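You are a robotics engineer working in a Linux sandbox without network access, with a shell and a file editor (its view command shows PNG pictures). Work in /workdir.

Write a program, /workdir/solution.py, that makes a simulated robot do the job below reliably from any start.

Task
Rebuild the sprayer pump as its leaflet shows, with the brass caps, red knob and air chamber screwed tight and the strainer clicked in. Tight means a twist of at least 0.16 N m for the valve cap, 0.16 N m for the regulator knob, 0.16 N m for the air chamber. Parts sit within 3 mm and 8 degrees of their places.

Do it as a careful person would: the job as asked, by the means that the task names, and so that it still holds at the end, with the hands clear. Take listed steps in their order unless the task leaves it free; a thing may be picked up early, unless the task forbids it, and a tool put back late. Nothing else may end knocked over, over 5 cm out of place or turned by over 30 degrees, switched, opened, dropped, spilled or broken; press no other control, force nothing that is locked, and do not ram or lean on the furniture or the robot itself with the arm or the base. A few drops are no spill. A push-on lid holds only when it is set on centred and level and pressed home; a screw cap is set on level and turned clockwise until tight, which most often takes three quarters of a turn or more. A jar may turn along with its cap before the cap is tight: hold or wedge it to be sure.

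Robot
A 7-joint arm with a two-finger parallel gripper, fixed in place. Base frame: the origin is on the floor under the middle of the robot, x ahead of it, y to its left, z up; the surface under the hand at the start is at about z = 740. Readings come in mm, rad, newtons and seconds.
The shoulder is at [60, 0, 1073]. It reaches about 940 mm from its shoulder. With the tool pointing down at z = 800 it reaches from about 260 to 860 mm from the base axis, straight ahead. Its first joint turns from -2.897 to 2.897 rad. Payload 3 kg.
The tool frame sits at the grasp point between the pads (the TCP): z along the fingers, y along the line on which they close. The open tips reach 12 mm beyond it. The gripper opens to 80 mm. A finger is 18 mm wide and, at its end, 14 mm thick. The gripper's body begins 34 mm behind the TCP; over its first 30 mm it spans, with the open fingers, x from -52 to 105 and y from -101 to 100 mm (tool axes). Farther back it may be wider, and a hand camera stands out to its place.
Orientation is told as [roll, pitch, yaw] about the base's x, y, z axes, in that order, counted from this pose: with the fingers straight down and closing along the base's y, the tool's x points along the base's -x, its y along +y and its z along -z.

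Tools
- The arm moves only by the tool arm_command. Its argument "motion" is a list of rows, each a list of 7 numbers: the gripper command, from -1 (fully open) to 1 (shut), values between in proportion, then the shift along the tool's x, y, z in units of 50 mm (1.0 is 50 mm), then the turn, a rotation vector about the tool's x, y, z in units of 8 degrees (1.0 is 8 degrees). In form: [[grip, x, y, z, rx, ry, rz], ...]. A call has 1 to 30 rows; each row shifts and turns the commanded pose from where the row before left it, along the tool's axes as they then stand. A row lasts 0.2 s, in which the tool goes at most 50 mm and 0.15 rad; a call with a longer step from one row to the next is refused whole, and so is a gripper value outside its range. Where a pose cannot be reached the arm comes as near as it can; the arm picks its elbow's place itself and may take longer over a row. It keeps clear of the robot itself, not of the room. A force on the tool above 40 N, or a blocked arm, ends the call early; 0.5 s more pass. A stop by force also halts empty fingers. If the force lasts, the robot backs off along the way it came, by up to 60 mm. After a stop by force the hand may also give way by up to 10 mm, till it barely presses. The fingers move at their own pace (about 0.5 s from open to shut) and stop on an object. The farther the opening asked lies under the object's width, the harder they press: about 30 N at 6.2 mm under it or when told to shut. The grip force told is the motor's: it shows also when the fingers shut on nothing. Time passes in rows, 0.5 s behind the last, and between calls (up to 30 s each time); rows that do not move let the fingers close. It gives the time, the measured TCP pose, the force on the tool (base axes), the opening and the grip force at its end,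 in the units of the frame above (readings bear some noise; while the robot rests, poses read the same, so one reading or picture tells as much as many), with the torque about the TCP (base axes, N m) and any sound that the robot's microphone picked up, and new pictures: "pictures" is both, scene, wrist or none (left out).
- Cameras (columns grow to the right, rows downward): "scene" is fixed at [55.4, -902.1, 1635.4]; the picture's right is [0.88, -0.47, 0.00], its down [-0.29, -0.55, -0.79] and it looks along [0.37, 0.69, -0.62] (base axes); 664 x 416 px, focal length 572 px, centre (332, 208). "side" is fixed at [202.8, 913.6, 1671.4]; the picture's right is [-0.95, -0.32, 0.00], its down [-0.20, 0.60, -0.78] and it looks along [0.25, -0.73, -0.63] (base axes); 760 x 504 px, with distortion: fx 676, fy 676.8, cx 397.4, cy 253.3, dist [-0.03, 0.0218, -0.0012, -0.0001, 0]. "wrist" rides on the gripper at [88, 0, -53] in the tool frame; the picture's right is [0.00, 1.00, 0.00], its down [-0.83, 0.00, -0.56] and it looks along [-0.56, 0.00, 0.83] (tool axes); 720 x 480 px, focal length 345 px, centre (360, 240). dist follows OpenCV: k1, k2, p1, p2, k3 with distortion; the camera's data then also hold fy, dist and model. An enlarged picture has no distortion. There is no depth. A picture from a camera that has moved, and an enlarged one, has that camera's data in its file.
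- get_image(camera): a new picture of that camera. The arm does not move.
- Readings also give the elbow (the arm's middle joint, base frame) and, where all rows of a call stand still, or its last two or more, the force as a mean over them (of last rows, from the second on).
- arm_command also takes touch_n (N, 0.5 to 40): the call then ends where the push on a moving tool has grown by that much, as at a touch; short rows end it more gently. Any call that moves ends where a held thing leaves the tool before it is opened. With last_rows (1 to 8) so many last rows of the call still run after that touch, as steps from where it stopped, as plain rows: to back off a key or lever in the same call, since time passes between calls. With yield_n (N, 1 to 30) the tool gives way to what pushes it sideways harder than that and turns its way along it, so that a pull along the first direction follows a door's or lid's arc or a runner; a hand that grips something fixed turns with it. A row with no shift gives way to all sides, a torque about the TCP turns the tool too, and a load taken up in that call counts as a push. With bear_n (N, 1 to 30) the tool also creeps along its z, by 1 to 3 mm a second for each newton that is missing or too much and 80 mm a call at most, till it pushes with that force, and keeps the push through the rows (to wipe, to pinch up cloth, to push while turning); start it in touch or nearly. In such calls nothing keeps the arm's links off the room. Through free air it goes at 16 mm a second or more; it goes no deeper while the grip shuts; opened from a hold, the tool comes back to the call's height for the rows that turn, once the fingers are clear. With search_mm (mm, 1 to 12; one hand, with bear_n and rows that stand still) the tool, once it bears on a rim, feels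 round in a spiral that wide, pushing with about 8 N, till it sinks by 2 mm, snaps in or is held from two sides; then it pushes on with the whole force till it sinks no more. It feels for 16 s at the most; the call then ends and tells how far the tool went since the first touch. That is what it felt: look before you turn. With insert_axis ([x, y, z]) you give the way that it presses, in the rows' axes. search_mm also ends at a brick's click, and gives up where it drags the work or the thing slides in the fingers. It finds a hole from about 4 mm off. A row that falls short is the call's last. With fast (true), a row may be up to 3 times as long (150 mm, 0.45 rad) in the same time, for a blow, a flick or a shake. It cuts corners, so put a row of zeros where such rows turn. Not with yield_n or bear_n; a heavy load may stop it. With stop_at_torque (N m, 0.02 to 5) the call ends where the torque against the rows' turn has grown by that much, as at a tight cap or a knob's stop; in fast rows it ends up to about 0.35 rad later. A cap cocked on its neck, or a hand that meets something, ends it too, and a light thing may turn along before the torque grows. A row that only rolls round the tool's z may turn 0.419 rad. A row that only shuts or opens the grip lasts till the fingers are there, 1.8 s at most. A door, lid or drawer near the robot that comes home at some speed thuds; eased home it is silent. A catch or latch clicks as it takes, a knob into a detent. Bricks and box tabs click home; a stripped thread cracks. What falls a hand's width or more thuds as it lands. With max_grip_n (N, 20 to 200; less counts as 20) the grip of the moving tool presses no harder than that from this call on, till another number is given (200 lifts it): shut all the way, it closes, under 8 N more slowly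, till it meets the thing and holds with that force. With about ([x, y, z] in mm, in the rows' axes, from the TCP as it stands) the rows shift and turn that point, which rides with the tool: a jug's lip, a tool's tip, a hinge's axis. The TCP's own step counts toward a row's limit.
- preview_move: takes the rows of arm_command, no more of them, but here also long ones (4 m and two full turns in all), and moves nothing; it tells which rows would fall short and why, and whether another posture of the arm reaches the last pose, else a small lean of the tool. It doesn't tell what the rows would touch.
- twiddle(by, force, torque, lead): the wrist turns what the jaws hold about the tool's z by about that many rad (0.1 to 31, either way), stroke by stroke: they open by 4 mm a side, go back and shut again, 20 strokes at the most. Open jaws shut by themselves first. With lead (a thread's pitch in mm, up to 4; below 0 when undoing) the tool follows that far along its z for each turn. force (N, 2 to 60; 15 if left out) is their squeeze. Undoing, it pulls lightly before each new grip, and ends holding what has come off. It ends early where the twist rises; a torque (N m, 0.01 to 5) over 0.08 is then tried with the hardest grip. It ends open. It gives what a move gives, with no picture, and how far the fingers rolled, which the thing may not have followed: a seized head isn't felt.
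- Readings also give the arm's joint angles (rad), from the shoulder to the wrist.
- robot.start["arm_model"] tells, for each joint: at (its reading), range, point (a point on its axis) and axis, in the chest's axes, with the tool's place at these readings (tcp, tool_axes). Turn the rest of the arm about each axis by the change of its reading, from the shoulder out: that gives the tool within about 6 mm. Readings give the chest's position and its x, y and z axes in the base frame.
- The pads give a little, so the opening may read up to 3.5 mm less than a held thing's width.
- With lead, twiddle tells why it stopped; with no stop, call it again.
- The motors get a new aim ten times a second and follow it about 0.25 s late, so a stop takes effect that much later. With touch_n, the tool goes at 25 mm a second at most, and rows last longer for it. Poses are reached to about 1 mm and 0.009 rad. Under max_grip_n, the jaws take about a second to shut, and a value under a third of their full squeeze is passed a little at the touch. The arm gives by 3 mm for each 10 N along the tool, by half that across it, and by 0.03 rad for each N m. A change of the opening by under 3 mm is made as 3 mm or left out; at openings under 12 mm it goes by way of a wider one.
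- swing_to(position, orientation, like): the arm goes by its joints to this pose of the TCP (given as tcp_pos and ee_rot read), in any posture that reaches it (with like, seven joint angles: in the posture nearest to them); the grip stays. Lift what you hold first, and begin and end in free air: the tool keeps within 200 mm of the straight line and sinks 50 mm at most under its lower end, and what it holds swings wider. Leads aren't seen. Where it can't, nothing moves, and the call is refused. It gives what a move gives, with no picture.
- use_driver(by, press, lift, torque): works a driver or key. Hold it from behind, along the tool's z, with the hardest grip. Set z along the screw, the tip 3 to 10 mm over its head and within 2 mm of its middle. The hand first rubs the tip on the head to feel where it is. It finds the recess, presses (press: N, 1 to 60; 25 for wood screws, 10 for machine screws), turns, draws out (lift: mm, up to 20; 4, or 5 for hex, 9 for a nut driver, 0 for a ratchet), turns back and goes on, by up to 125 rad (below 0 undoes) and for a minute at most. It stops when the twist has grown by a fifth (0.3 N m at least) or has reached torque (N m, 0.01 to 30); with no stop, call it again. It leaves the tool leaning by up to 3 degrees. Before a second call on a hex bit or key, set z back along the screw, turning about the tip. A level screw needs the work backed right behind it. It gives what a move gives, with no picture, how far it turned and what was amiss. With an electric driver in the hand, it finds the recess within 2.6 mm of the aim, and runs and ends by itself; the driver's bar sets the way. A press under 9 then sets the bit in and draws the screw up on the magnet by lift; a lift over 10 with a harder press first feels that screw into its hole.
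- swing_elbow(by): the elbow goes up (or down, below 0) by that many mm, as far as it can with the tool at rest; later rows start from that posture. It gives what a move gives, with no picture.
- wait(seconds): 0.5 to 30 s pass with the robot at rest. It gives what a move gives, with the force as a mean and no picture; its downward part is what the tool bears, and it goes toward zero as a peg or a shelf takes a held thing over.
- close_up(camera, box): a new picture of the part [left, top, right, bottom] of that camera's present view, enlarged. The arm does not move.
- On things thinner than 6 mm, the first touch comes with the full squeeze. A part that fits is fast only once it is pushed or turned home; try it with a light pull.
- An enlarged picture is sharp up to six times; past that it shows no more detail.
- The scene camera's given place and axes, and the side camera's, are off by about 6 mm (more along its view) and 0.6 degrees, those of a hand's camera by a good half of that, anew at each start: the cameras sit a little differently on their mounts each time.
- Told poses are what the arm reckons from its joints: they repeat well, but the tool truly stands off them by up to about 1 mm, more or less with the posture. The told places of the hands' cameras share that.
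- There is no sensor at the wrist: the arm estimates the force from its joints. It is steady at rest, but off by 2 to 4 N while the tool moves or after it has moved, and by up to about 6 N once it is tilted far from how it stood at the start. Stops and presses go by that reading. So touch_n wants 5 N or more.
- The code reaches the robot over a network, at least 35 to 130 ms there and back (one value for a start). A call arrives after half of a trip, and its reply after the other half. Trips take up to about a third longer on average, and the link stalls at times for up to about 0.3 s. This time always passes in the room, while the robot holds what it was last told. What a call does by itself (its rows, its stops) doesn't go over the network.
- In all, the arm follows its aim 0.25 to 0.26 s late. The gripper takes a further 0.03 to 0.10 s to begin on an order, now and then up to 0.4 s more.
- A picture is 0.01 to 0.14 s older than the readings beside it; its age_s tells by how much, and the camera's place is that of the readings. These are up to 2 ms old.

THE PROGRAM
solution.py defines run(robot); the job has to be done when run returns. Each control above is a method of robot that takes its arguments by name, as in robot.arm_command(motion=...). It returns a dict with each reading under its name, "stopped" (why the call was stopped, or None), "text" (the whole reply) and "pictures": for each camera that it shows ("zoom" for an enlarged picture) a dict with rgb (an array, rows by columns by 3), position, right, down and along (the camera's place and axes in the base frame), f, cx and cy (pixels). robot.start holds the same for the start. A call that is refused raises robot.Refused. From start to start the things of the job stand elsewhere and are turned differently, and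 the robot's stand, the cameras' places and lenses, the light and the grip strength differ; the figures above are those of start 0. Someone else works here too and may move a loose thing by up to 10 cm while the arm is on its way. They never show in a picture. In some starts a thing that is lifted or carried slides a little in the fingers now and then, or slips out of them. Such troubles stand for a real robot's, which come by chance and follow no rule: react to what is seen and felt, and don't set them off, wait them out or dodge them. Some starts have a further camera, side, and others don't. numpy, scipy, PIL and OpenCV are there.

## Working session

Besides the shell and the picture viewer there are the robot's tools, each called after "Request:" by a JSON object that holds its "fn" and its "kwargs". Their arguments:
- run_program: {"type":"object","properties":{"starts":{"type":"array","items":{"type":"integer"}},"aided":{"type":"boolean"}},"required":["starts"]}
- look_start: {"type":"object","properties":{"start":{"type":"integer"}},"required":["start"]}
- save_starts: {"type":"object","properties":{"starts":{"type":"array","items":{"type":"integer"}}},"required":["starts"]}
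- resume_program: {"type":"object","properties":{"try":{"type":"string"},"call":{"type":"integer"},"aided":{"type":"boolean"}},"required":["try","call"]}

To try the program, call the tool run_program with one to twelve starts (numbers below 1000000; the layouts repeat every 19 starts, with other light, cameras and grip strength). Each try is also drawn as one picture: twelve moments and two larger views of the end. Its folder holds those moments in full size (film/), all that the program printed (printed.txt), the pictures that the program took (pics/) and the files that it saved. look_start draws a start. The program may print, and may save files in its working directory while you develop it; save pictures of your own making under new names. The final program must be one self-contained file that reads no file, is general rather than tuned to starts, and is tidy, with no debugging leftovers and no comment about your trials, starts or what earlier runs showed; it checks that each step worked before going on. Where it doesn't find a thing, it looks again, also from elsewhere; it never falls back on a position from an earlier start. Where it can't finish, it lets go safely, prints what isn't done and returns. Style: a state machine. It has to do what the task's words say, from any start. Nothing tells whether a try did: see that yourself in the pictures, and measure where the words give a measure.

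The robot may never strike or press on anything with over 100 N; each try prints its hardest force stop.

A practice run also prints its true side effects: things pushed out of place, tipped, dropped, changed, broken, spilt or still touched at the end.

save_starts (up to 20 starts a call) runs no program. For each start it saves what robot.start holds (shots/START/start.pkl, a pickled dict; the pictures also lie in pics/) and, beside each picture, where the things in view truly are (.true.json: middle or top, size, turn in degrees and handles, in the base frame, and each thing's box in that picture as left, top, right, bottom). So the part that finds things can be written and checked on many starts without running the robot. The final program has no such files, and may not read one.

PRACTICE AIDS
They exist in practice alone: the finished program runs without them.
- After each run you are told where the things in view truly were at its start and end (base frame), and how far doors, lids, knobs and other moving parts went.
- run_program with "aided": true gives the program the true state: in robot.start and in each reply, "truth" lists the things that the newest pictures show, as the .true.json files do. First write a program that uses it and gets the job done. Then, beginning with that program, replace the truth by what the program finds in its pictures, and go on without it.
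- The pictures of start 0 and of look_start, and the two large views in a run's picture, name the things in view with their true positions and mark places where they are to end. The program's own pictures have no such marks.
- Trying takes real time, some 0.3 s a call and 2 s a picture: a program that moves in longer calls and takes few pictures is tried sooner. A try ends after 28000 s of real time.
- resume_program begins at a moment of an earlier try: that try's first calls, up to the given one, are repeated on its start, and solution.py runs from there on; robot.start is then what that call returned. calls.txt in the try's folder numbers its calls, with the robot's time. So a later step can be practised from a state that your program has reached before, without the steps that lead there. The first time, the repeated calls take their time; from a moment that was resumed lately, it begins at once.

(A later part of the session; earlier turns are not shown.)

```bash
cd /workdir && cat src/30_view.py src/35_parts.py src/40_pump.py
```

```text
# ------------------------------------------------------------------------------------ pictures

WOOD_TINT = np.array([0.24, -0.29])     # log(red / green), log(blue / green) of the table's top


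class View:
    """A picture with its camera. mount is the camera's shift and turn from its told pose."""

    def __init__(self, picture, mount=np.zeros(6), cast=np.zeros(2)):
        self.picture, self.cast = picture, cast
        self.rgb = np.asarray(picture["rgb"], np.float32)
        self.height, self.width = self.rgb.shape[:2]
        self.f, self.centre = picture["f"], np.array([picture["cx"], picture["cy"]]) - 0.5
        u, _, vt = np.linalg.svd(np.column_stack([picture[key] for key in ("right", "down", "along")]))
        self.told = u @ vt
        self.remount(mount)

    def remount(self, mount):
        self.eye = self.picture["position"] + self.told @ mount[:3]
        self.axes = self.told @ Rotation.from_rotvec(mount[3:]).as_matrix()

    def project(self, points):
        seen = (points - self.eye) @ self.axes
        return self.centre + self.f * seen[..., :2] / np.maximum(seen[..., 2:], 1.0)

    def rays(self, pixels):
        flat = (np.asarray(pixels, float) - self.centre) / self.f
        return np.concatenate([flat, np.ones_like(flat[..., :1])], axis=-1) @ self.axes.T

    def on_plane(self, pixels, z):
        rays = self.rays(pixels)
        return self.eye + rays * (z - self.eye[2]) / np.minimum(rays[..., 2:], -1e-3)

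    def scale(self, point):
        """Pixels to the millimetre at a point."""
        return self.f / max((point - self.eye) @ self.axes[:, 2], 1.0)

    def shows(self, pixels, margin=2.0):
        return np.all((pixels > margin) & (pixels < np.array([self.width, self.height]) - 1 - margin), axis=-1)

    def tints(self, blur=0.8):
        """Redness, blueness (both without the camera's cast) and brightness of each pixel."""
        logs = np.log(cv2.GaussianBlur(self.rgb, (0, 0), blur) + 8.0)
        return logs[..., 0] - logs[..., 1] - self.cast[0], logs[..., 2] - logs[..., 1] - self.cast[1], logs[..., 1]

    def colour_cast(self):
        red, blue, _ = self.tints()
        wood = (abs(red - WOOD_TINT[0]) < 0.13) & (abs(blue - WOOD_TINT[1]) < 0.18)
        return self.cast + [np.median(red[wood]), np.median(blue[wood])] - WOOD_TINT


def sample(image, pixels):
    return map_coordinates(image, [pixels[..., 1], pixels[..., 0]], order=1, mode="nearest")


def outward(ring):
    """The outward normals of a closed, convex line of pixels."""
    tangents = np.roll(ring, -1, axis=0) - np.roll(ring, 1, axis=0)
    normals = unit(np.column_stack([tangents[:, 1], -tangents[:, 0]]) + 1e-9)
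    return normals * np.sign(np.sum((ring - ring.mean(axis=0)) * normals))


def probe(image, pixels, normals, reach, blur, ridge=False):
    """Finds the steepest rise, or the brightest ridge, within reach along each normal.

    Gives the pixels found and their strength, which is 0 where there is no peak within reach.
    """
    step, pad = 0.25, int(12 * blur)
    offsets = np.arange(-int(reach / step) - pad, int(reach / step) + pad + 1) * step
    profiles = sample(image, pixels[:, None] + normals[:, None] * offsets[:, None])
    response = gaussian_filter1d(profiles, blur / step, axis=1, order=1) * blur / step
    if ridge:
        response = -np.gradient(response, axis=1) * blur / step
    response = response[:, pad:-pad]
    best = response.argmax(axis=1)
    strength = response.max(axis=1) * ((best > 0) & (best < response.shape[1] - 1))
    return pixels + normals * offsets[pad:-pad][best][:, None], strength


# ----------------------------------------------------------------------------------- the parts

def drum(radius, low, high, bevel=0.8):
    return (low, radius - bevel), (low + bevel, radius), (high - bevel, radius), (high, radius - bevel)


def dome(radius, middle, rise, first=0.0):
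    return tuple((middle + rise * np.sin(a), radius * np.cos(a)) for a in np.arange(first, 1.51, 0.25))


@dataclass(frozen=True, eq=False)
class Kind:
    """A body of revolution, told from the end that goes into the pump first: its foot."""
    name: str
    count: int
    pieces: tuple           # convex pieces: (colour, profile of (height, radius))
    faces: tuple = ()       # discs on its ends: (colour, height, radius, 1 if they face up, else -1)
    lean: float = 0.0       # how its axis rises when it lies on its side

    @cached_property
    def profile(self):
        return np.concatenate([profile for _, profile in self.pieces])

    @cached_property
    def height(self):
        return self.profile[:, 0].max()

    @cached_property
    def radius(self):
        return self.profile[:, 1].max()


SEAT = Kind("valve seat", 4, (("blue", drum(11.0, 0.0, 9.0)),), (("any", 9.0, 5.5, 1), ("any", 0.0, 5.5, -1)))
# A ball's edge mirrors the table, so it looks a little smaller than its 16 mm.
BALL = Kind("valve ball", 4, (("steel", ((0.0, 0.1), *dome(7.3, 8.0, 7.3, first=-1.5), (16.0, 0.1))),))
CAGE = Kind("valve cage", 3, (("steel", drum(11.0, 0.0, 22.3)),),
            (("white", 22.3, 10.3, 1), ("dark", 22.4, 4.0, 1), ("white", 0.0, 10.3, -1), ("steel", -0.1, 9.0, -1)))
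CAP = Kind("valve cap", 3, (("brass", drum(18.3, 0.0, 22.0)),), (("gleam", 22.0, 17.3, 1),))
PLUNGER = Kind("regulator plunger", 1, (("brass", drum(10.8, 0.0, 10.5)), ("brass", drum(5.9, 9.5, 29.0))),
               (("gleam", 10.5, 10.0, 1), ("gleam", 29.0, 5.0, 1)))
SPRING = Kind("regulator spring", 1, (("steel", drum(10.3, 0.0, 22.0)),), (("hollow", 22.0, 7.5, 1), ("hollow", 0.0, 7.5, -1)))
KNOB = Kind("regulator knob", 1, (("red", drum(18.6, 0.0, 40.0)),))
STRAINER = Kind("strainer", 1, (("mesh", drum(10.7, 0.0, 20.0)), ("green", drum(14.9, 19.3, 29.5)),
                                ("green", drum(6.5, 28.5, 50.3))), lean=0.2)
RING = Kind("sealing ring", 1, (("black", drum(19.9, 0.0, 4.0)),), (("any", 4.0, 15.5, 1),))
CHAMBER = Kind("air chamber", 1, (("steel", drum(20.8, 0.0, 13.5)),
                                  ("yellow", ((12.7, 21.0), (13.7, 21.9)) + dome(21.9, 59.4, 14.7))))
KINDS = (SEAT, BALL, CAGE, CAP, PLUNGER, SPRING, KNOB, STRAINER, RING, CHAMBER)


@dataclass(eq=False)
class Part:
    kind: Kind
    centre: np.ndarray
    axis: np.ndarray        # from its foot to its top
    match: float = 0.0      # how well it fitted the picture that it was found in, up to 1
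    trust: float = 0.0      # the same, weighed by how good a picture of it that was

    @classmethod
    def resting(cls, kind, spot, axis, floor):
        part = cls(kind, np.array(spot, float), np.array(axis, float))
        part.centre[2] += floor - part.bottom
        return part

    def at(self, height):
        """The point of the axis at a height over the foot."""
        return self.centre + self.axis * (height - self.kind.height / 2)

    @property
    def bottom(self):
        heights, radii = self.kind.profile.T
        return self.at(0.0)[2] + np.min(heights * self.axis[2] - radii * np.hypot(*self.axis[:2]))

    @property
    def upright(self):
        return self.axis[2] > 0.9

    @property
    def lying(self):
        return abs(self.axis[2]) < 0.7

    def rings(self, profile, count=32):
        """Points round the axis, for each (height, radius) of a profile."""
        x, y, z = self.axis
        side = unit(np.array([-z, 0.0, x] if abs(z) > 0.7 else [y, -x, 0.0]))
        spokes = circle(count)[:, :2] @ [side, np.cross(self.axis, side)]
        return np.concatenate([self.at(height) + radius * spokes for height, radius in profile])

    def points(self, count=16):
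        return self.rings(self.kind.profile, count)

    def layers(self, eye):
        """The colours and points of its pieces and of the faces turned to an eye, farthest first."""
        eye_height = (eye - self.at(0.0)) @ self.axis
        layers = [((profile[0][0] + profile[-1][0]) / 2, colour, profile) for colour, profile in self.kind.pieces]
        layers += [(height, colour, [(height, radius)]) for colour, height, radius, side in self.kind.faces
                   if (eye_height - height) * side > 0]
        layers.sort(key=lambda layer: -abs(layer[0] - eye_height))
        return [(colour, self.rings(profile, 24)) for _, colour, profile in layers]

    def outline(self, view, spacing=1.0):
        """Points along its outline in a view, their outward normals there and their colours."""
        shells = [self.rings(profile, 48) for _, profile in self.kind.pieces]
        shells = [points[hull(view.project(points))] for points in shells]
        borders = [view.project(points).astype(np.float32) for points in shells]
        found = []
        for (colour, _), loop, border in zip(self.kind.pieces, shells, borders):
            loop = np.vstack([loop, loop[:1]])
            run = np.r_[0.0, np.cumsum(np.linalg.norm(np.diff(view.project(loop), axis=0), axis=1))]
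            stations = np.arange(0.0, run[-1], spacing * view.scale(self.centre))
            points = np.column_stack([np.interp(stations, run, column) for column in loop.T])
            pixels = view.project(points)
            free = [all(other is border or cv2.pointPolygonTest(other, tuple(pixel), False) < 0 for other in borders)
                    for pixel in pixels]
            found.append((points[free], outward(pixels)[free], colour))
        return found


def hull(pixels):
    return cv2.convexHull(pixels.astype(np.float32), returnPoints=False)[:, 0]


def paint(canvas, pixels, value=1):
    """Fills the convex hull of pixels."""
    border = np.clip(pixels[hull(pixels)], -1e6, 1e6)
    cv2.fillConvexPoly(canvas, np.round(border * 16).astype(np.int32), value, shift=4)
    return canvas

# ------------------------------------------------------------------------------------ the pump

# The pump's frame: origin on the table under its middle, x from the valve row to the back row.
PORTS = {"valve 1": (-34.0, 64.0, 47.0), "valve 2": (-34.0, 0.0, 47.0), "valve 3": (-34.0, -64.0, 47.0),
         "regulator": (34.0, 72.0, 55.0), "chamber": (34.0, 0.0, 47.0), "inlet": (34.0, -72.0, 47.0)}
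BORE_FLOOR, BORE_RADIUS, RIM_RADIUS, DRAIN_RADIUS, NECK_RADIUS = 22.2, 12.0, 13.0, 4.3, 15.0
PLATE = (61.0, 111.0, 6.0)              # half length, half width, height


@dataclass
class Pump:
    origin: np.ndarray
    heading: float

    def place(self, local):
        return self.origin + np.asarray(local, float) @ turn_z(self.heading).T

    def local(self, point):
        return (point - self.origin) @ turn_z(self.heading)

    def rim(self, port):
        return self.place(PORTS[port])


def spot_pump(view):
    """The best match of a red plate with six brass necks in a picture: (score, Pump)."""
    cell, half = 4.0, 34
    red, blue, _ = view.tints()
    xs, ys = np.arange(100.0, 1100.0, cell), np.arange(-900.0, 900.0, cell)
    ground = np.stack(np.meshgrid(xs, ys, [0.0], indexing="ij"), axis=-1)[:, :, 0]

    def from_above(mask, height):
        pixels = view.project(ground + UP * (TABLE_Z + height))
        return sample(mask.astype(np.float32), pixels) * view.shows(pixels)

    reds = from_above((red > 0.6) & (blue > -0.5), PLATE[2])
    brass = from_above((blue < -0.6) & (red < 0.75), 42.0)
    span = np.arange(-half, half + 1) * cell
    patch = np.stack(np.meshgrid(span, span, [0.0], indexing="ij"), axis=-1)[:, :, 0]
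    best = (0.0, None)
    for heading in np.radians(np.arange(-180, 180, 4)):
        x, y, _ = np.moveaxis(patch @ turn_z(heading), -1, 0)
        port = np.min([np.hypot(x - px, y - py) for px, py, _ in PORTS.values()], axis=0)
        edge = np.maximum(abs(x) - PLATE[0], abs(y) - PLATE[1])
        scores = []
        for image, inside, around in ((brass, port < 14, (port > 22) & (edge < 0)),
                                      (reds, (edge < 0) & (edge > -12), (edge < -24) | ((edge > 6) & (edge < 18)))):
            kernel = inside / inside.sum() - around / around.sum()
            scores.append(np.maximum(cv2.filter2D(image, -1, kernel.astype(np.float32)), 0.0))
        facing = np.cos(np.arctan2(ground[..., 1], ground[..., 0]) - heading) > 0
        score = np.sqrt(scores[0] * scores[1]) * facing
        i, j = np.unravel_index(score.argmax(), score.shape)
        if score[i, j] > best[0]:
            best = (float(score[i, j]), Pump(ground[i, j] + UP * TABLE_Z, heading))
    return best


def drain_holes(view, pump):
    """Pairs of a port's name and the pixel of the dark hole in its floor."""
    _, blue, light = view.tints()
    size = DRAIN_RADIUS * view.scale(pump.origin)
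    brass = cv2.blur((blue < -0.4).astype(np.float32), (int(4 * size), int(4 * size)))
    dark = (blue > -0.35) & (light < np.median(light) - 0.35)
    _, _, stats, middles = cv2.connectedComponentsWithStats(dark.astype(np.uint8))
    pairs = []
    for (_, _, w, h, area), middle in zip(stats[1:], middles[1:]):
        if 1.3 < area / size ** 2 < 5.5 and max(w, h) < 3.2 * size and sample(brass, middle[None])[0] > 0.5:
            spot = view.on_plane(middle, pump.origin[2] + BORE_FLOOR)
            pairs += [(port, middle) for port in PORTS if apart(pump.rim(port), spot) < 25.0]
    return pairs


def port_edges(view, pump, reach, drains):
    """Points of the ports' rims and floor holes (pump's frame), their pixels and the normals there."""
    grey = cv2.GaussianBlur(view.rgb[..., :2].mean(axis=2), (0, 0), 0.7)
    scale, found = view.scale(pump.origin), []
    for x, y, top in PORTS.values():
        for height, radius in [(top, RIM_RADIUS)] + [(BORE_FLOOR, DRAIN_RADIUS)] * drains:
            local = np.array([x, y, height]) + radius * circle(40)
            points = pump.place(local)
            pixels = view.project(points)
            normals, is_rim = outward(pixels), height == top
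            seen, strength = probe(grey, pixels, normals, reach * scale, 0.4 * scale, ridge=is_rim)
            good = view.shows(pixels, 8.0) & (strength > 4.0)
            if not is_rim:
                rim = pump.place((x, y, top))
                good &= np.linalg.norm(view.on_plane(pixels, rim[2]) - rim, axis=1) < BORE_RADIUS - 1.0
            found.append((local[good], seen[good], normals[good] / scale))
    return [np.concatenate(column) for column in zip(*found)]


def calibrate(views, pump):
    """Fits the pump's pose and the hand camera's mount to views of the empty ports.

    Gives the pump, the mount and the share of the edge points that agree with them.
    """
    def unpack(values):
        for view in views:
            view.remount(values[:6])
        return Pump(values[6:9], values[9])

    def fit(values, misses, spread):
        def residuals(v):
            priors = np.r_[v[:3] / 4.0, v[3:6] / 0.007, (v[8] - TABLE_Z) / 1.0]
            return np.concatenate(misses(unpack(v)) + [priors * spread])
        return least_squares(residuals, values, loss="soft_l1", f_scale=spread,
                             x_scale=[1, 1, 1, 0.003, 0.003, 0.003, 1, 1, 1, 0.01])

    holes = [(view, port, pixel) for view in views for port, pixel in drain_holes(view, pump)]
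    if len({port for _, port, _ in holes}) < 4 or len({id(view) for view, _, _ in holes}) < 3:
        raise Trouble("the ports' floors are not to be seen")
    result = fit(np.r_[np.zeros(6), pump.origin, pump.heading], lambda p: [
        (view.project(p.place((*PORTS[port][:2], BORE_FLOOR))) - pixel) / view.scale(p.origin)
        for view, port, pixel in holes], 0.5)
    for reach in (2.5, 1.5, 1.0, 1.0):
        pump = unpack(result.x)
        edges = [port_edges(view, pump, reach, drains=True) for view in views]
        result = fit(result.x, lambda p: [np.sum((view.project(p.place(local)) - seen) * normals, axis=1)
                                          for view, (local, seen, normals) in zip(views, edges)], 0.2)
    return unpack(result.x), result.x[:6], float(np.mean(abs(result.fun) < 0.3))
```

```bash
cd /workdir && cat src/45_station.py src/50_bench.py
```

```text
# --------------------------------------------------------------------------------- the station

@dataclass
class Block:
    """An upright prism with rounded corners that stands on the table; in the pump's frame."""
    middle: tuple
    half: tuple             # half length and width, without the rounding
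    rounding: float
    top: float
    colours: tuple = ()     # the colours of parts that cannot be told from it
    turn: float = 0.0

    def points(self, margin=0.0):
        ring = circle(24) @ turn_z(np.pi / 24)
        ring = np.sign(ring) * (*self.half, 0.0) + ring * (self.rounding + margin)
        ring = ring @ turn_z(self.turn).T + (*self.middle, 0.0)
        return np.vstack([ring, ring + UP * self.top])

    def holds(self, spot, margin=0.0):
        return np.all(abs((spot[:2] - self.middle) @ turn_z(self.turn)[:2, :2]) < np.add(self.half, margin))


GREYS = ("steel", "white", "dark", "black", "mesh", "gleam", "hollow")
METALS = GREYS + ("brass", "yellow")
COLOURS = METALS + ("blue", "green", "red")
RED_PLATE = Block((0.0, 0.0), PLATE[:2], 0.0, PLATE[2], ("red",))
RING_BAR = Block((16.0, -175.0), (22.0, 8.5), 0.0, 15.0)
RACK = Block((-15.0, 237.0), (13.0, 88.0), 0.0, 12.0)
FIXTURES = [RED_PLATE, RING_BAR, RACK,
            Block((16.0, -175.0), (22.0, 22.0), 0.0, 4.0),              # the foot of the ring's stand
            Block((0.0, 0.0), (45.0, 85.0), 4.0, 28.0, METALS),         # the pump's body
            Block((-34.0, -103.0), (1.0, 15.0), 8.0, 26.0, METALS)]     # its outlet
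FIXTURES += [Block((x, y), (0.0, 0.0), 6.0, 10.0, GREYS) for x in (-52.0, 52.0) for y in (-101.0, 101.0)]
FIXTURES += [Block((x, y), (0.0, 0.0), radius, top, METALS) for x, y, rim in PORTS.values()
             for radius, top in ((20.0, 36.0), (NECK_RADIUS + 0.5, rim))]
TABLE_AREA = ((-385.0, -560.0), (370.0, 438.0))
OTHER_JOBS = [Block((10.0, -660.0), (105.0, 205.0), 0.0, 35.0, COLOURS), Block((270.0, -700.0), (120.0, 215.0), 0.0, 270.0, COLOURS),
              Block((0.0, 700.0), (400.0, 220.0), 0.0, 50.0), Block((0.0, 850.0), (400.0, 220.0), 0.0, 150.0),
              Block((270.0, 780.0), (120.0, 215.0), 0.0, 270.0), Block((875.0, 0.0), (500.0, 2000.0), 0.0, 2000.0)]


@dataclass
class Leaflet:
    """The leaning leaflet and its prop; in the pump's frame."""
    foot: tuple = (162.0, 0.0, 0.0)     # the middle of its lower edge
    turn: float = 0.0
    SLOPE, LENGTH, HALF_WIDTH, DEPTH = 1.035, 305.0, 215.0, 200.0
    RISE = np.array([np.cos(SLOPE), 0.0, np.sin(SLOPE)])

    def place(self, points):
        return np.asarray(points) @ turn_z(self.turn).T + self.foot

    def points(self):
        return self.place([corner + (0.0, side * self.HALF_WIDTH, 0.0) for side in (1, -1)
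                           for corner in (np.zeros(3), self.RISE * self.LENGTH, level(0.0) * self.DEPTH)])

    def blocks(self):
        steps = np.arange(2.0, self.DEPTH, 4.0)
        tops = np.minimum((steps + 2.0) * np.tan(self.SLOPE), self.LENGTH * self.RISE[2])
        return [Block(self.place((x, 0.0, 0.0))[:2], (2.0, self.HALF_WIDTH), 0.0, top, turn=self.turn)
                for x, top in zip(steps, tops)]

    @classmethod
    def find(cls, sights, pump):
        """The place at which its edges best part paper from wood."""
        edge = [((0.0, y, 0.0), cls.RISE, -level(0.0)) for y in np.arange(-190.0, 191.0, 20.0)]
        edge += [(cls.RISE * up + (0.0, side * cls.HALF_WIDTH, 0.0), (0.0, -side, 0.0), (0.0, side, 0.0))
                 for up in np.arange(10.0, 150.0, 12.0) for side in (1.0, -1.0)]
        points, inward, outside = np.moveaxis(np.array(edge), 1, 0)
        papers = [cv2.GaussianBlur(sight.like["steel"], (0, 0), 2.0) for sight in sights]

        def contrast(leaflet):
            total = 0.0
            for sight, paper in zip(sights, papers):
                on, off = (sight.view.project(pump.place(leaflet.place(points + 4.0 * way))) for way in (inward, outside))
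                total += np.sum((sample(paper, on) - sample(paper, off))[sight.decides(on, "steel")])
            return total

        best = cls()
        for step, counts in ((6.0, (4, 8, 3)), (2.0, (2, 2, 2))):
            steps = np.stack(np.meshgrid(*(np.arange(-n, n + 1) * step for n in counts)), axis=-1).reshape(-1, 3)
            best = max((cls(np.add(best.foot, (x, y, 0.0)), best.turn + turn / 250.0) for x, y, turn in steps), key=contrast)
        return best


def finger_shells(opening):
    """The corners of the fingers' convex pieces, in the tool's frame."""
    pad = corners((-9.0, 0.0, -6.0), (9.0, 14.0, TIP))
    link = np.vstack([corners((-9.0, 1.0, -5.0), (9.0, 15.0, -6.0)), corners((-11.0, 0.0, -24.0), (11.0, 28.0, -42.0))])
    return [(shell + (0.0, opening / 2, 0.0)) * (1.0, side, 1.0) for shell in (pad, link) for side in (1.0, -1.0)]


# ------------------------------------------------------------------------------- finding parts

def ramp(values, low, high):
    return np.clip(2.0 * (values - low) / (high - low) - 1.0, -1.0, 1.0)


def local_mean(image, weights, size):
    """The weighted mean of an image over about size pixels round each pixel."""
    shape = image.shape[::-1]
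    small = [cv2.resize(layer.astype(np.float32), (shape[0] // 8, shape[1] // 8), interpolation=cv2.INTER_AREA)
             for layer in (image * weights, weights)]
    total, share = (cv2.GaussianBlur(layer, (0, 0), size / 8.0) + 0.01 * layer.mean() for layer in small)
    return cv2.resize(total / share, shape)


def likeness(view):
    """For each colour how much each pixel looks like it, from -1 to 1, judged against the wood near it."""
    red, blue, light = view.tints()
    warmth, yellowness = red - blue, -blue - 1.15 * red
    size = 25.0 * view.scale(view.on_plane(np.array([view.width, view.height]) / 2, TABLE_Z))
    wood = (abs(yellowness) < 0.08) & (abs(warmth - 0.47) < 0.13)
    if wood.mean() > 0.03:
        wood_warmth, light = local_mean(warmth, wood, size), light - local_mean(light, wood, size)
    else:
        wood_warmth, light = 0.5, light - np.median(light)
    every = np.minimum.reduce
    like = {"steel": every([ramp(warmth, wood_warmth - 0.02, wood_warmth - 0.17), ramp(warmth, -0.2, -0.05),
                            ramp(yellowness, 0.3, 0.15)]),
            "blue": every([ramp(blue, -0.1, 0.16), ramp(red, 0.3, 0.0)]),
            "green": every([ramp(red, -0.02, -0.35), ramp(blue, 0.05, -0.15)]),
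            "red": every([ramp(red, 0.36, 0.7), ramp(blue, -0.9, -0.5)]),
            "brass": every([ramp(yellowness, 0.12, 0.36), ramp(yellowness, 1.3, 1.0), ramp(red, -0.2, -0.08)]),
            "yellow": every([ramp(yellowness, 0.4, 0.9), ramp(red, -0.2, -0.08)])}
    like["white"] = every([like["steel"], ramp(light, 0.1, 0.5)])
    like["dark"] = every([like["steel"], ramp(light, 0.5, 0.1)])
    like["black"] = every([like["steel"], ramp(light, 0.0, -0.3)])
    like["hollow"] = np.minimum(ramp(light, 0.8, 0.4), 0.8)
    like["mesh"] = np.maximum(like["steel"], like["green"])
    like["gleam"] = np.maximum(like["brass"], np.minimum(ramp(light, 0.4, 0.7), ramp(red, 0.3, 0.15)))
    return like


class Sight:
    """A view, what its pixels look like, and where other things leave that undecided (likeness 0)."""

    def __init__(self, view, opening):
        self.view, self.like = view, likeness(view)
        self.hidden = np.zeros((view.height, view.width), bool)
        self.vague = {colour: self.hidden.copy() for colour in COLOURS}
        axes = view.told @ CAMERA_AXES.T
        tcp = view.picture["position"] - axes @ CAMERA_AT
        for shell in finger_shells(opening):
            self.hidden |= self.covered(tcp + shell @ axes.T, 0.7 if shell[:, 2].max() > 0 else 3.0)

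    def covered(self, points, margin=0.0):
        """The pixels that a convex thing covers, with a margin in mm."""
        depths = (points - self.view.eye) @ self.view.axes[:, 2] - 5.0
        front, back = points[depths > 0], points[depths <= 0]
        if not len(front):
            return np.zeros_like(self.hidden)
        shares = depths[depths > 0][:, None] / (depths[depths > 0][:, None] - depths[depths <= 0])
        cuts = front[:, None] + shares[..., None] * (back - front[:, None])
        mask = paint(np.zeros(self.hidden.shape, np.uint8), self.view.project(np.vstack([front, *cuts])))
        size = 2 * int(round(min(margin * self.view.scale(points.mean(axis=0)), 20.0))) + 1
        return cv2.dilate(mask, np.ones((size, size), np.uint8)) > 0

    def ignore(self, points, colours=COLOURS, margin=1.5):
        mask = self.covered(points, margin)
        for colour in colours:
            self.vague[colour] |= mask

    def evidence(self, colour):
        return np.where(self.hidden | (self.vague[colour] & (self.like[colour] > -0.5)), 0.0, self.like[colour])

    def decides(self, pixels, colour):
        columns, rows = np.round(np.clip(pixels, 0, (self.view.width - 1, self.view.height - 1))).astype(int).T
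        return self.view.shows(pixels) & ~self.hidden[rows, columns] & ~self.vague[colour][rows, columns]

    def face_of(self, part):
        """Pixels spread over a part's picture, for each of its pieces with its colour."""
        return [(colour, self.view.project(part.rings([(h, r * share) for h, r in profile[1:-1] for share in (0.75, 0.9)], 12)))
                for colour, profile in part.kind.pieces]

    def shown_share(self, part):
        return float(np.mean(np.concatenate([self.decides(pixels, colour) for colour, pixels in self.face_of(part)])))

    def colour_share(self, part):
        """The share of a part's picture that has the part's colour."""
        return float(np.mean(np.concatenate([sample(self.like["gleam" if colour == "brass" else colour], pixels) > -0.3
                                             for colour, pixels in self.face_of(part)])))


def resting_axes(kind):
    """The ways in which a kind can come to rest, each with a weight for how likely that is."""
    if kind in (BALL, RING):
        return [(UP, 1.0)]
    turns = 12 if kind in (SEAT, SPRING, CAGE, CAP, KNOB) else 24
    weight = 1.0 if kind in (STRAINER, CHAMBER) else 0.7
    lying = [(level(turn * np.pi / 12) * np.cos(kind.lean) + UP * np.sin(kind.lean), weight) for turn in range(turns)]
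    return [(UP, 1.0)] + lying


def explain_blob(sight, evidence, box, floor_at):
    """The parts that best account for the colours in a box of a view, best first."""
    view, (left, top, width, height) = sight.view, box
    middle = np.array([left + width / 2, top + height / 2])
    shrink = min(1.0, 1.2 / view.scale(view.on_plane(middle, TABLE_Z)))
    density = (shrink * view.scale(view.on_plane(middle, TABLE_Z))) ** 2
    size = (np.array([width, height]) * shrink + 70 * np.sqrt(density)).astype(int)
    offset = size / 2 - middle * shrink
    warp = np.column_stack([np.eye(2) * shrink, offset])
    inside = np.zeros(size[::-1], bool)
    low, high = (np.array([left, top]) * shrink + offset).astype(int), (size / 2 + np.array([width, height]) * shrink / 2).astype(int)
    inside[low[1] - 2:high[1] + 3, low[0] - 2:high[0] + 3] = True
    maps = {colour: cv2.warpAffine(image, warp, tuple(map(int, size))) for colour, image in evidence.items()}
    maps = {colour: np.where(inside, image, np.minimum(image, 0.0)) for colour, image in maps.items()}

    guesses = []
    for kind in KINDS:
        main = max(kind.pieces, key=lambda piece: max(r for _, r in piece[1]))[0]
        shown = maps[main] if main != "brass" else maps["gleam"]
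        if np.sum(shown > 0) / density < 0.5 * kind.radius ** 2:
            continue
        for axis, weight in resting_axes(kind):
            part = Part.resting(kind, view.on_plane(middle, TABLE_Z + kind.radius), axis, TABLE_Z)
            layers = [(colour, view.project(points) * shrink) for colour, points in part.layers(view.eye)]
            every = np.vstack([pixels for _, pixels in layers])
            corner = every.min(axis=0)
            labels = np.zeros((every.max(axis=0) - corner + 2).astype(int)[::-1], np.uint8)
            if np.any(np.array(labels.shape[::-1]) >= size):
                continue
            for colour, pixels in layers:
                paint(labels, pixels - corner, 99 if colour == "any" else COLOURS.index(colour) + 1)
            masks = {COLOURS[label - 1]: (labels == label).astype(np.float32) for label in np.unique(labels) if 0 < label < 99}
            weight *= 1.2 if "dark" in masks else 1.0
            guesses.append((part, weight, masks, labels > 0, view.project(part.centre) * shrink - corner))

    found = []
    while guesses and len(found) < 6:
        leaders, alive = {}, []
        for guess in guesses:
            part, weight, masks, cover, anchor = guess
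            scores = sum(cv2.matchTemplate(maps[colour], mask, cv2.TM_CCORR) for colour, mask in masks.items())
            _, score, _, place = cv2.minMaxLoc(scores)
            match = score / sum(mask.sum() for mask in masks.values())
            if match > 0.3:
                alive.append(guess)
                entry = (weight * match ** 1.5 * cover.sum(), match, place, guess)
                leaders[part.kind, part.upright] = max(leaders.get((part.kind, part.upright), entry), entry, key=lambda e: e[0])
        guesses, finalists = alive, []
        for score, match, place, (part, _, _, cover, anchor) in sorted(leaders.values(), key=lambda e: -e[0])[:3]:
            pixel, rise = (place + anchor - offset) / shrink, part.centre[2] - TABLE_Z
            part = replace(part, centre=view.on_plane(pixel, floor_at(view, pixel, part.kind, rise) + rise))
            part, agree = fit_resting(part, [sight])
            finalists.append((score * (0.3 + agree), replace(part, match=float(np.sqrt(match * agree))), place, cover))
        if not finalists:
            break
        _, part, (x, y), cover = max(finalists, key=lambda entry: entry[0])
        found.append(part)
        taken = np.zeros(inside.shape, np.uint8)
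        taken[y:y + cover.shape[0], x:x + cover.shape[1]] = cover
        rim = cv2.dilate(taken, np.ones((3, 3), np.uint8)) > 0
        maps = {colour: np.where(rim, np.where(taken, -0.4, 0.0), image).astype(np.float32) for colour, image in maps.items()}
    return found


def find_parts(sight, floor_at):
    """All parts that a sight shows."""
    evidence = {colour: sight.evidence(colour).astype(np.float32) for colour in COLOURS}
    coloured = (np.max([evidence[colour] for colour in COLOURS if colour != "hollow"], axis=0) > 0.2).astype(np.uint8)
    count, _, stats, middles = cv2.connectedComponentsWithStats(cv2.morphologyEx(coloured, cv2.MORPH_CLOSE, np.ones((3, 3))))
    found, view = [], sight.view
    for box, middle in zip(stats[1:count], middles[1:count]):
        scale = view.scale(view.on_plane(middle, TABLE_Z))
        if scale > 0.5 and box[4] / scale ** 2 > 60.0 and max(box[2:4]) / scale < 250.0:
            found += explain_blob(sight, evidence, box[:4], floor_at)
    return found


def fit_outline(part, sights, shifts, turns=(), reaches=(3.0, 1.5, 1.0), spread=4.0):
    """Moves a part along shifts and about turns till its outline lies on the edges in the sights.

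    Gives the moved part and the share of the outline to be seen that agrees with it.
    """
    total = np.zeros(len(shifts) + len(turns))
    agree = 0.0
    for reach in reaches:
        slopes, misses, looked = [], [], 0
        for sight in sights:
            view = sight.view
            scale = view.scale(part.centre)
            for points, normals, colour in part.outline(view):
                pixels = view.project(points)
                image = sight.like["gleam" if colour == "brass" else colour]
                seen, strength = probe(-image, pixels, normals, max(reach * scale, 1.5), max(0.25 * scale, 0.7))
                clear = sight.decides(pixels + normals * 0.5 * scale, colour)
                good = clear & (strength > 0.08)
                looked += clear.sum()
                moves = [*shifts, *(np.cross(turn, points - part.centre) / 20.0 for turn in turns)]
                slopes.append(np.column_stack([np.sum((view.project(points + 0.1 * move) - pixels) * normals, axis=1)
                                               for move in moves])[good] / (0.1 * scale))
                misses.append(np.sum((seen - pixels) * normals, axis=1)[good] / scale)
        slopes, misses = np.vstack(slopes), np.concatenate(misses)
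        slopes = np.column_stack([slopes, np.ones(len(slopes))])    # blur makes an outline swell or shrink
        prior = np.diag([1.0 / spread ** 2] * len(total) + [max(0.5, 0.5 * scale ** 2)])
        step = np.zeros(len(total) + 1)
        for _ in range(8):
            weights = 1.0 / (1.0 + ((misses - slopes @ step) / (0.3 * reach)) ** 2)
            step = np.linalg.solve((slopes.T * weights) @ slopes + prior,
                                   (slopes.T * weights) @ misses - prior @ np.r_[total, 0.0])
        total += step[:-1]
        agree = np.sum(abs(misses - slopes @ step) < max(0.5, 1.5 / scale)) / max(looked, 20)
        turn = Rotation.from_rotvec(step[len(shifts):-1] @ np.reshape(turns, (-1, 3)) / 20.0)
        part = replace(part, centre=part.centre + step[:len(shifts)] @ shifts, axis=turn.apply(part.axis))
    return part, float(agree)


def fit_resting(part, sights):
    return fit_outline(part, sights, np.eye(3)[:2], [UP] if part.lying else [])

class Terrain:
    """The heights of all that stands on the table, widened by a margin."""
    CORNER, SIZE = np.array([-600.0, -800.0]), (1600, 1100)

    def __init__(self, pump, blocks, margin, floor=1.2):
        self.pump = pump
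        self.heights = np.full(self.SIZE, floor, np.float32)
        for block in sorted(blocks, key=lambda b: b.top):
            paint(self.heights, block.points(margin)[:24, :2] - self.CORNER, float(max(block.top + margin, floor)))

    def shortfall(self, points):
        """By how much points must be raised to be clear; 0 or less if they are."""
        local = self.pump.local(points)
        columns, rows = np.round(np.clip(local[:, :2] - self.CORNER, 0, np.subtract(self.SIZE[::-1], 1))).astype(int).T
        return float(np.max(self.heights[rows, columns] - local[:, 2]))


class Bench:
    """What is known of the table: the pump, the parts fitted to it and the loose ones."""

    def __init__(self, pump):
        self.pump, self.leaflet, self.loose, self.fitted = pump, Leaflet(), [], []
        self.refuted = []       # parts that a close look did not find where they seemed to be

    def blocks_of(self, part):
        blocks, axis = [], part.axis @ turn_z(self.pump.heading)
        for _, profile in part.kind.pieces:
            low, high, radius = profile[0][0], profile[-1][0], max(r for _, r in profile)
            middle = self.pump.local(part.at((low + high) / 2))
            top = self.pump.local(part.rings(profile, 16))[:, 2].max()
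            run = np.hypot(*axis[:2]) * (high - low) / 2
            rounding = radius * abs(axis[2])
            blocks.append(Block(middle[:2], (run, radius - rounding), rounding, top, turn=np.arctan2(axis[1], axis[0])))
        return blocks

    def blocks(self, without=()):
        parts = [block for part in self.loose + self.fitted if part not in without for block in self.blocks_of(part)]
        return FIXTURES + OTHER_JOBS + self.leaflet.blocks() + parts

    def terrain(self, margin, without=()):
        return Terrain(self.pump, self.blocks(without), margin)

    def airway(self):
        """The terrain for travel, which also keeps over loose parts that are not where they were seen."""
        return Terrain(self.pump, self.blocks(), margin=12.0, floor=49.0)

    def sight(self, view, opening):
        """A view in which all but the loose parts is accounted for."""
        sight = Sight(view, opening)
        for block in FIXTURES:
            if block.colours:
                sight.ignore(self.pump.place(block.points()), block.colours)
        for part in self.fitted:
            sight.ignore(part.points())
        for points in [self.leaflet.points()] + [block.points() for block in OTHER_JOBS[:2]]:
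            sight.hidden |= sight.covered(self.pump.place(points), 3.0)
        grid = np.stack(np.meshgrid(np.arange(view.width), np.arange(view.height)), axis=-1)
        spots = self.pump.local(view.on_plane(grid, self.pump.origin[2]))[..., :2]
        sight.hidden |= np.any((spots < TABLE_AREA[0]) | (spots > TABLE_AREA[1]), axis=-1)
        return sight

    def floor_at(self, view, pixel, kind, rise):
        """The height of what a part rests on, if its middle is seen at a pixel and lies so far above that."""
        for block in (RING_BAR, RACK, RED_PLATE):
            floor = self.pump.origin[2] + block.top
            if block.holds(self.pump.local(view.on_plane(pixel, floor + rise)), 3.0 if kind is RING else 0.0):
                return floor
        return self.pump.origin[2]

    def update(self, sight):
        """Takes in what a sight shows of the loose parts: they may be new, moved or gone."""
        self.loose = [part for part in self.loose if sight.shown_share(part) < 0.9 or sight.colour_share(part) > 0.25]
        for part in self.loose:
            if sight.shown_share(part) < 0.7:
                sight.ignore(part.points())
        for part in find_parts(sight, self.floor_at):
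            if part.match < 0.48 or sight.shown_share(part) < 0.7:
                continue
            part.trust = part.match * sight.shown_share(part) ** 2 * sight.view.scale(part.centre) ** 0.3
            if any(overlap(part, other) and part.trust < 1.15 * other.trust for other in self.refuted):
                continue
            rivals = [other for other in self.loose if overlap(part, other)]
            if all(part.trust > other.trust or sight.colour_share(other) < 0.5 < sight.shown_share(other) for other in rivals):
                self.swap(rivals, [part])

    def swap(self, old, new=()):
        self.loose = [part for part in self.loose if part not in old] + list(new)

    def stock(self, kind):
        """The loose parts of a kind, as many as there should be, the surest first."""
        wanted = kind.count - sum(part.kind is kind for part in self.fitted)
        return sorted((part for part in self.loose if part.kind is kind), key=lambda part: -part.trust)[:wanted]

    def missing(self):
        return [kind for kind in KINDS
                if len(self.stock(kind)) + sum(part.kind is kind for part in self.fitted) < kind.count]


def overlap(a, b):
    """Whether two parts would stand in each other, so that they must be one thing."""
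    spines = [np.array([part.at(height) for height in np.linspace(0.25, 0.75, 4) * part.kind.height])[:, :2] for part in (a, b)]
    gap = np.linalg.norm(spines[0][:, None] - spines[1], axis=-1).min()
    return gap < 0.6 * sum(min(max(r for _, r in profile) for _, profile in part.kind.pieces) for part in (a, b))
```

```bash
cd /workdir && cat src/60_plan.py
```

```text
# ------------------------------------------------------------------------------------ planning

# How each kind is held to be fitted: the height of the fingertips over its foot, and its width there.
FIT_HOLD = {SEAT: (4.5, 22.0), BALL: (4.0, 16.0), CAGE: (15.5, 22.0), CAP: (6.0, 36.8), PLUNGER: (14.0, 11.8),
            SPRING: (8.0, 20.6), KNOB: (16.0, 37.0), STRAINER: (31.0, 13.0), RING: (-6.5, 39.8), CHAMBER: (38.0, 43.8)}
# The stretch of each kind, along its axis, by which it is moved about the table.
WAIST = {SEAT: (0.5, 8.5), BALL: (5.5, 10.5), CAGE: (1.0, 21.0), CAP: (1.0, 21.0), PLUNGER: (0.5, 10.0),
         SPRING: (1.0, 21.0), KNOB: (2.0, 38.0), STRAINER: (20.0, 29.0), RING: (0.0, 4.0), CHAMBER: (2.0, 58.0)}
# How far each kind may lean when it is let go and still come to stand.
RIGHTS_ITSELF = {SEAT: 0.8, CAGE: 0.45, CAP: 0.6, PLUNGER: 0.4, SPRING: 0.45, KNOB: 0.35, STRAINER: 0.08, CHAMBER: 0.08}
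MARGINS = (7.0, 4.5, 2.5, 1.0)
HAND_BODY = np.vstack([lattice((-32.0, -102.0, -100.0), (32.0, 102.0, -34.0), 13.0),
                       lattice((-25.0, -32.0, -40.0), (25.0, 25.0, 4.0), 12.0) @ CAMERA_AXES.T + CAMERA_AT,
                       lattice((32.0, -15.0, -110.0), (80.0, 15.0, -68.0), 15.0),
                       lattice((-52.0, -40.0, -110.0), (-32.0, 40.0, -44.0), 13.0)])


@lru_cache(maxsize=64)
def hand_points(opening):
    """Points all over the hand, in the tool's frame."""
    finger = np.vstack([lattice((-9.0, 0.0, -5.0), (9.0, 14.0, TIP), 4.7)] + [
        lattice((-10.0, 0.0, z), (10.0, 14.0 + (-5.0 - z) * 0.68, z), 6.0) for z in (-11.0, -18.0, -26.0)])
    finger = finger + (0.0, opening / 2, 0.0)
    return np.vstack([finger, finger * (1.0, -1.0, 1.0), HAND_BODY])


def placed(points, pose):
    return pose[:3] + points @ tool_axes(*pose[3:]).T


def in_hand(part, pos, axes):
    """A part's place in the tool's frame."""
    return replace(part, centre=(part.centre - pos) @ axes, axis=part.axis @ axes)


def in_room(held, pos, axes):
    return replace(held, centre=pos + axes @ held.centre, axis=axes @ held.axis)


def yaws_round(point, step=np.radians(10.0)):
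    """All yaws, the most comfortable at a point first."""
    turns = np.arange(-np.pi, np.pi, step) + YAW_MIDDLE
    return bearing(point) + turns[np.argsort(abs(turns))]


class Purpose(Enum):
    FIT = auto()        # the part goes straight to the pump
    STAND = auto()      # it is stood up on the table
    SHIFT = auto()      # it is put where it is easier to get at


@dataclass
class Grasp:
    purpose: Purpose
    pose: np.ndarray
    span: float         # the part's width between the pads
    merit: float
    opening: float      # between the fingers as they go down round the part


class Planner:
    """Finds grasps, places and ways on which the arm touches nothing."""

    def __init__(self, kinematics, bench):
        self.kinematics, self.bench = kinematics, bench

    def reaches(self, pose, terrain):
        """The joint angles for a pose, if there are any that keep the wrist and forearm clear."""
        joints = self.kinematics.solve(pose)
        return joints if joints is not None and terrain.shortfall(self.kinematics.links(joints)) <= 0 else None

    def best(self, grasps, terrains, accept=lambda grasp: True):
        """The best of some grasps, by merit and by the room round the open fingers."""
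        rated = []
        for grasp in grasps:
            if self.kinematics.too_far(grasp.pose):
                continue
            for margin, terrain in zip(MARGINS, terrains):
                opening = min(round(grasp.opening + 2.0 * np.clip(margin + 1.0, 2.5, 6.0)), 80)
                if terrain.shortfall(placed(hand_points(opening), grasp.pose)) <= 0:
                    rated.append(replace(grasp, merit=grasp.merit + 3.0 * np.log(margin), opening=opening))
                    break
        for grasp in sorted(rated, key=lambda g: -g.merit)[:250]:
            if self.reaches(grasp.pose, terrains[1]) is not None and accept(grasp):
                return grasp
        return None

    def grasp(self, part, near_yaw=None, shift_only=False, without=()):
        """The best way to pick a part up, or None."""
        terrains = [self.bench.terrain(margin, [part, *without]) for margin in MARGINS]

        def comfort(yaw):
            return -0.4 * abs(yaw - bearing(part.centre)) + (near_yaw is not None and abs(yaw - near_yaw) < 0.12)

        grasp = None
        if part.upright and not shift_only:
            tips, span = FIT_HOLD[part.kind]
            pos = part.at(max(tips, self.bench.pump.origin[2] + 1.3 - part.bottom) + TIP)
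            if self.kinematics.solve(make_pose(pos + 10.0 * level(bearing(pos)), bearing(pos))) is not None:
                grasp = self.best([Grasp(Purpose.FIT, make_pose(pos, yaw), span, comfort(yaw), span) for yaw in yaws_round(pos)], terrains)
        elif not shift_only:
            grasp = self.best(self.slanted(part, Purpose.STAND, comfort), terrains, lambda g: self.can_stand(part, g))
        return grasp or self.best(self.slanted(part, Purpose.SHIFT, comfort), terrains)

    def blockers(self, part):
        """The loose parts that must go before a part can be picked up, the nearest first."""
        others = sorted((other for other in self.bench.loose if other is not part), key=lambda o: apart(o.centre, part.centre))
        for other in others[:5]:
            if self.grasp(part, without=[other]) is not None:
                return [other]
        grasp = self.grasp(part, without=others)
        if grasp is None:
            return []
        points = np.vstack([placed(hand_points(grasp.opening), grasp.pose), self.kinematics.links(self.kinematics.solve(grasp.pose))])
        return [other for other in others if Terrain(self.bench.pump, self.bench.blocks_of(other), MARGINS[1]).shortfall(points) > 0]

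    def slanted(self, part, purpose, comfort):
        """Grasps at any slant that take a part by its waist or, to shift a lying one, by its ends."""
        kind, (low, high) = part.kind, WAIST[part.kind]
        waist = np.array([part.at(height) for height in np.linspace(low, high, 29)])
        spots = [part.at(low + share * (high - low)) for share in ((0.5, 0.8) if high - low < 30.0 else (0.1, 0.4, 0.6, 0.8, 0.95))]
        along = np.arctan2(part.axis[1], part.axis[0])
        if part.upright:
            holds = [(yaw, waist, spots, 2.0 * kind.radius, 0.0, 0.0) for yaw in yaws_round(part.centre, np.radians(10.0))]
        else:
            skews = (0.0,) if purpose is Purpose.STAND else (0.0, -0.2, 0.2, -0.4, 0.4)
            holds = [(along + turn + skew, waist, spots, 2.0 * kind.radius,
                      2.0 * kind.radius * (1.0 / np.cos(skew) - 1.0) + 18.0 * np.tan(abs(skew)), 5.0 * abs(skew))
                     for turn in (0.0, np.pi) for skew in skews]
            if purpose is Purpose.SHIFT:
                core = part.centre + np.outer(np.linspace(-4.0, 4.0, 9), UP)
                holds += [(along + turn, core, [part.centre, part.centre + 3.0 * UP], kind.height, 0.0, 3.0) for turn in (-np.pi / 2, np.pi / 2)]
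        floor, points, grasps = part.bottom, part.points(), []
        middle = bearing(part.centre) + YAW_MIDDLE
        for yaw, line, spots, span, slack, cost in holds:
            yaw, length = middle + wrap(yaw - middle), np.linalg.norm(line[-1] - line[0])
            for pitch in np.arange(-5, 12) * 0.1:
                axes = tool_axes(yaw, pitch)
                for spot, (across, depth) in product(spots, ((0.0, 1.0), (0.0, 7.0), (-5.0 * np.sign(pitch), 8.5), (3.0 * np.sign(pitch), 9.5))):
                    pos = spot - axes @ (across, 0.0, depth)
                    pos[2] = max(pos[2], floor + 2.0 + TIP * np.cos(pitch) + 9.0 * abs(np.sin(pitch)))
                    x, _, z = ((line - pos) @ axes).T
                    covered = np.mean((abs(x) < 8.5) & (z > -5.0) & (z < TIP - 1.0)) * length
                    if covered >= 3.5 and np.min((points - pos) @ axes[:, 2]) > -30.0:
                        merit = comfort(yaw) - cost + 0.3 * min(covered, 12.0) - 0.06 * depth - 0.05 * apart(spot, part.centre)
                        merit -= max(2.0 * pitch, -6.0 * pitch) * (purpose is Purpose.SHIFT)
                        grasps.append(Grasp(purpose, make_pose(pos, yaw, pitch), span, merit, span + slack))
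        return grasps

    def standing_pitches(self, held):
        """The pitches at which a held part would come to stand, the surest first."""
        exact = np.arctan2(held.axis[0], -held.axis[2])
        return [exact - np.sign(exact) * lean for lean in np.arange(0.0, RIGHTS_ITSELF[held.kind] + 0.01, 0.08)]

    def can_stand(self, part, grasp):
        held = in_hand(part, grasp.pose[:3], tool_axes(*grasp.pose[3:]))
        for pitch in self.standing_pitches(held):
            pose = self.resting_pose(held, np.zeros(3), 0.0, pitch)
            if -0.7 < pitch < 1.25 and placed(hand_points(80), pose)[:, 2].min() > self.bench.pump.origin[2] + 3.0:
                return True
        return False

    def resting_pose(self, held, spot, yaw, pitch):
        """The pose in which a held part rests on the table at a spot."""
        part = in_room(held, np.zeros(3), tool_axes(yaw, pitch))
        return make_pose(at_height(spot - part.centre, self.bench.pump.origin[2] - part.bottom + 0.3), yaw, pitch)

    def put_down(self, held, purpose, now):
        """The pose in which to let a held part go, at a clear spot within easy reach."""
        pump = self.bench.pump
        room, clear = self.bench.terrain(32.0), self.bench.terrain(5.0)
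        spots = [pump.place((x, y, 0.0)) for x in np.arange(-310.0, 0.0, 25.0) for y in np.arange(-380.0, 381.0, 25.0)]
        spots = [spot for spot in spots if 430.0 < np.hypot(*spot[:2]) < 690.0
                 and room.shortfall(spot + UP * 33.0 + np.vstack([circle(12) * held.kind.radius, np.zeros(3)])) <= 0]
        spots.sort(key=lambda spot: apart(spot, now) + 0.7 * apart(spot, pump.origin))
        pitches = self.standing_pitches(held) if purpose is Purpose.STAND else [now[4]]
        points = np.vstack([hand_points(round(2.0 * held.kind.radius + 14.0))])
        for pitch in pitches:
            for spot in spots[:60]:
                for yaw in sorted(yaws_round(spot, np.radians(20.0)), key=lambda y: abs(y - bearing(spot) - now[3] + bearing(now))):
                    pose = self.resting_pose(held, spot, yaw, pitch)
                    part = in_room(held, pose[:3], tool_axes(yaw, pitch))
                    if (clear.shortfall(placed(points, pose)) <= 0 and self.reaches(pose, clear) is not None
                            and self.leads_on(part, purpose) and self.route(now, pose, 2.0 * held.kind.radius, held)):
                        return pose
        raise Trouble("there is no room to put the part down")

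    def leads_on(self, part, purpose):
        if purpose is Purpose.STAND or part.upright:
            return True
        grasp = self.grasp(part)
        return grasp is not None and grasp.purpose is Purpose.STAND

    def stance(self, held, foot, span, near_yaw):
        """The best upright pose that brings a held part's foot to a place on the pump."""
        pump = self.bench.pump
        blocks = [block for block in self.bench.blocks() if apart(block.middle, pump.local(foot)) > 5.0]
        stances = [Grasp(Purpose.FIT, make_pose(foot - tool_axes(yaw) @ held.at(0.0), yaw), span,
                         -0.4 * abs(yaw - near_yaw) - 0.3 * abs(yaw - bearing(foot)), span) for yaw in yaws_round(foot)]
        stance = self.best(stances, [Terrain(pump, blocks, margin) for margin in MARGINS])
        if stance is None:
            raise Trouble("there is no room for the hand at the port")
        return stance.pose

    def look_pose(self, spot, yaw, opening, height):
        """A pose from which the hand camera looks down on a spot, as nearly from above as it can."""
        terrain = self.bench.airway()
        back = -level(bearing(spot))
        stances = [(yaw, 0.3), (yaw, 0.6), (bearing(spot), 0.3), (bearing(spot) + np.pi, 0.6), (bearing(spot), 0.0)]
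        for aside, rise, (yaw, pitch) in product((0.0, 45.0, 90.0, 140.0), (0.0, 50.0, 100.0), stances):
            eye = spot + back * aside + UP * (height + rise)
            pose = camera_pose(eye, yaw, pitch)
            x, y, z = (spot - eye) @ tool_axes(yaw, pitch) @ CAMERA_AXES
            if (abs(x) < 0.6 * z and -0.42 * z < y < 0.05 * z and not self.kinematics.too_far(pose - (*back * 12.0, 0, 0))
                    and terrain.shortfall(placed(hand_points(round(opening)), pose)) <= 0 and self.reaches(pose, terrain) is not None):
                return pose
        raise Trouble("there is no place to look from")

    def route(self, start, goal, opening, held=None):
        """Poses that lead from start up, across and down to goal, as low as is safe; or None."""
        terrain = self.bench.airway()
        points = hand_points(round(opening))
        points = points if held is None else np.vstack([points, held.points()])

        def drawn_in(pose):
            return pose - (*level(bearing(pose)) * max(np.hypot(*pose[:2]) - 600.0, 0.0), 0.0, 0.0)

        def upright(pose):
            return make_pose(drawn_in(pose)[:3], pose[3])

        best = None
        for via in ([], [drawn_in(start)], [drawn_in(goal)], [drawn_in(start), drawn_in(goal)],
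                    [upright(start), upright(goal)], [drawn_in(start), upright(start), upright(goal), drawn_in(goal)]):
            poses = self.skim([start, *via, goal], points, terrain)
            if poses is not None:
                rise = max(pose[2] for pose in poses) - max(start[2], goal[2], poses[0][2], poses[-1][2])
                if best is None or rise < best[0]:
                    best = (rise, poses)
                if rise < 70.0:
                    break
        return None if best is None else best[1]

    def skim(self, waypoints, points, terrain):
        """Poses along waypoints, each raised till it clears the terrain; None if one is out of reach."""
        poses = [waypoints[0]]
        for a, b in zip(waypoints, waypoints[1:]):
            count = int(np.ceil(max(apart(a, b) / 14.0, np.hypot(*(b - a)[3:]) / 0.066, 1.0)))
            poses += [a + (b - a) * (i + 1) / count for i in range(count)]
        poses = np.array(poses)
        joints, needs = self.kinematics.solve(poses[0]), []
        for pose, turn in zip(poses, np.gradient(poses[:, 3] - bearing(poses.T))):
            pose = raised(pose, max(terrain.shortfall(placed(points, pose)), 0.0))
            joints = self.kinematics.solve(pose, joints)
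            if joints is None or (joints[5] < 0.25 and abs(pose[4]) > 0.05 and abs(turn) > 0.015):
                return None             # a slanted tool that turns on a straight wrist would flip it
            needs.append(pose[2] + max(terrain.shortfall(self.kinematics.links(joints)), 0.0))
        steps = abs(np.subtract.outer(np.arange(len(poses)), np.arange(len(poses))))
        poses[:, 2] = np.max(np.array(needs) - 9.0 * np.maximum(steps - 2, 0), axis=1)
        return [*poses[:-1:2], poses[-1]]
```

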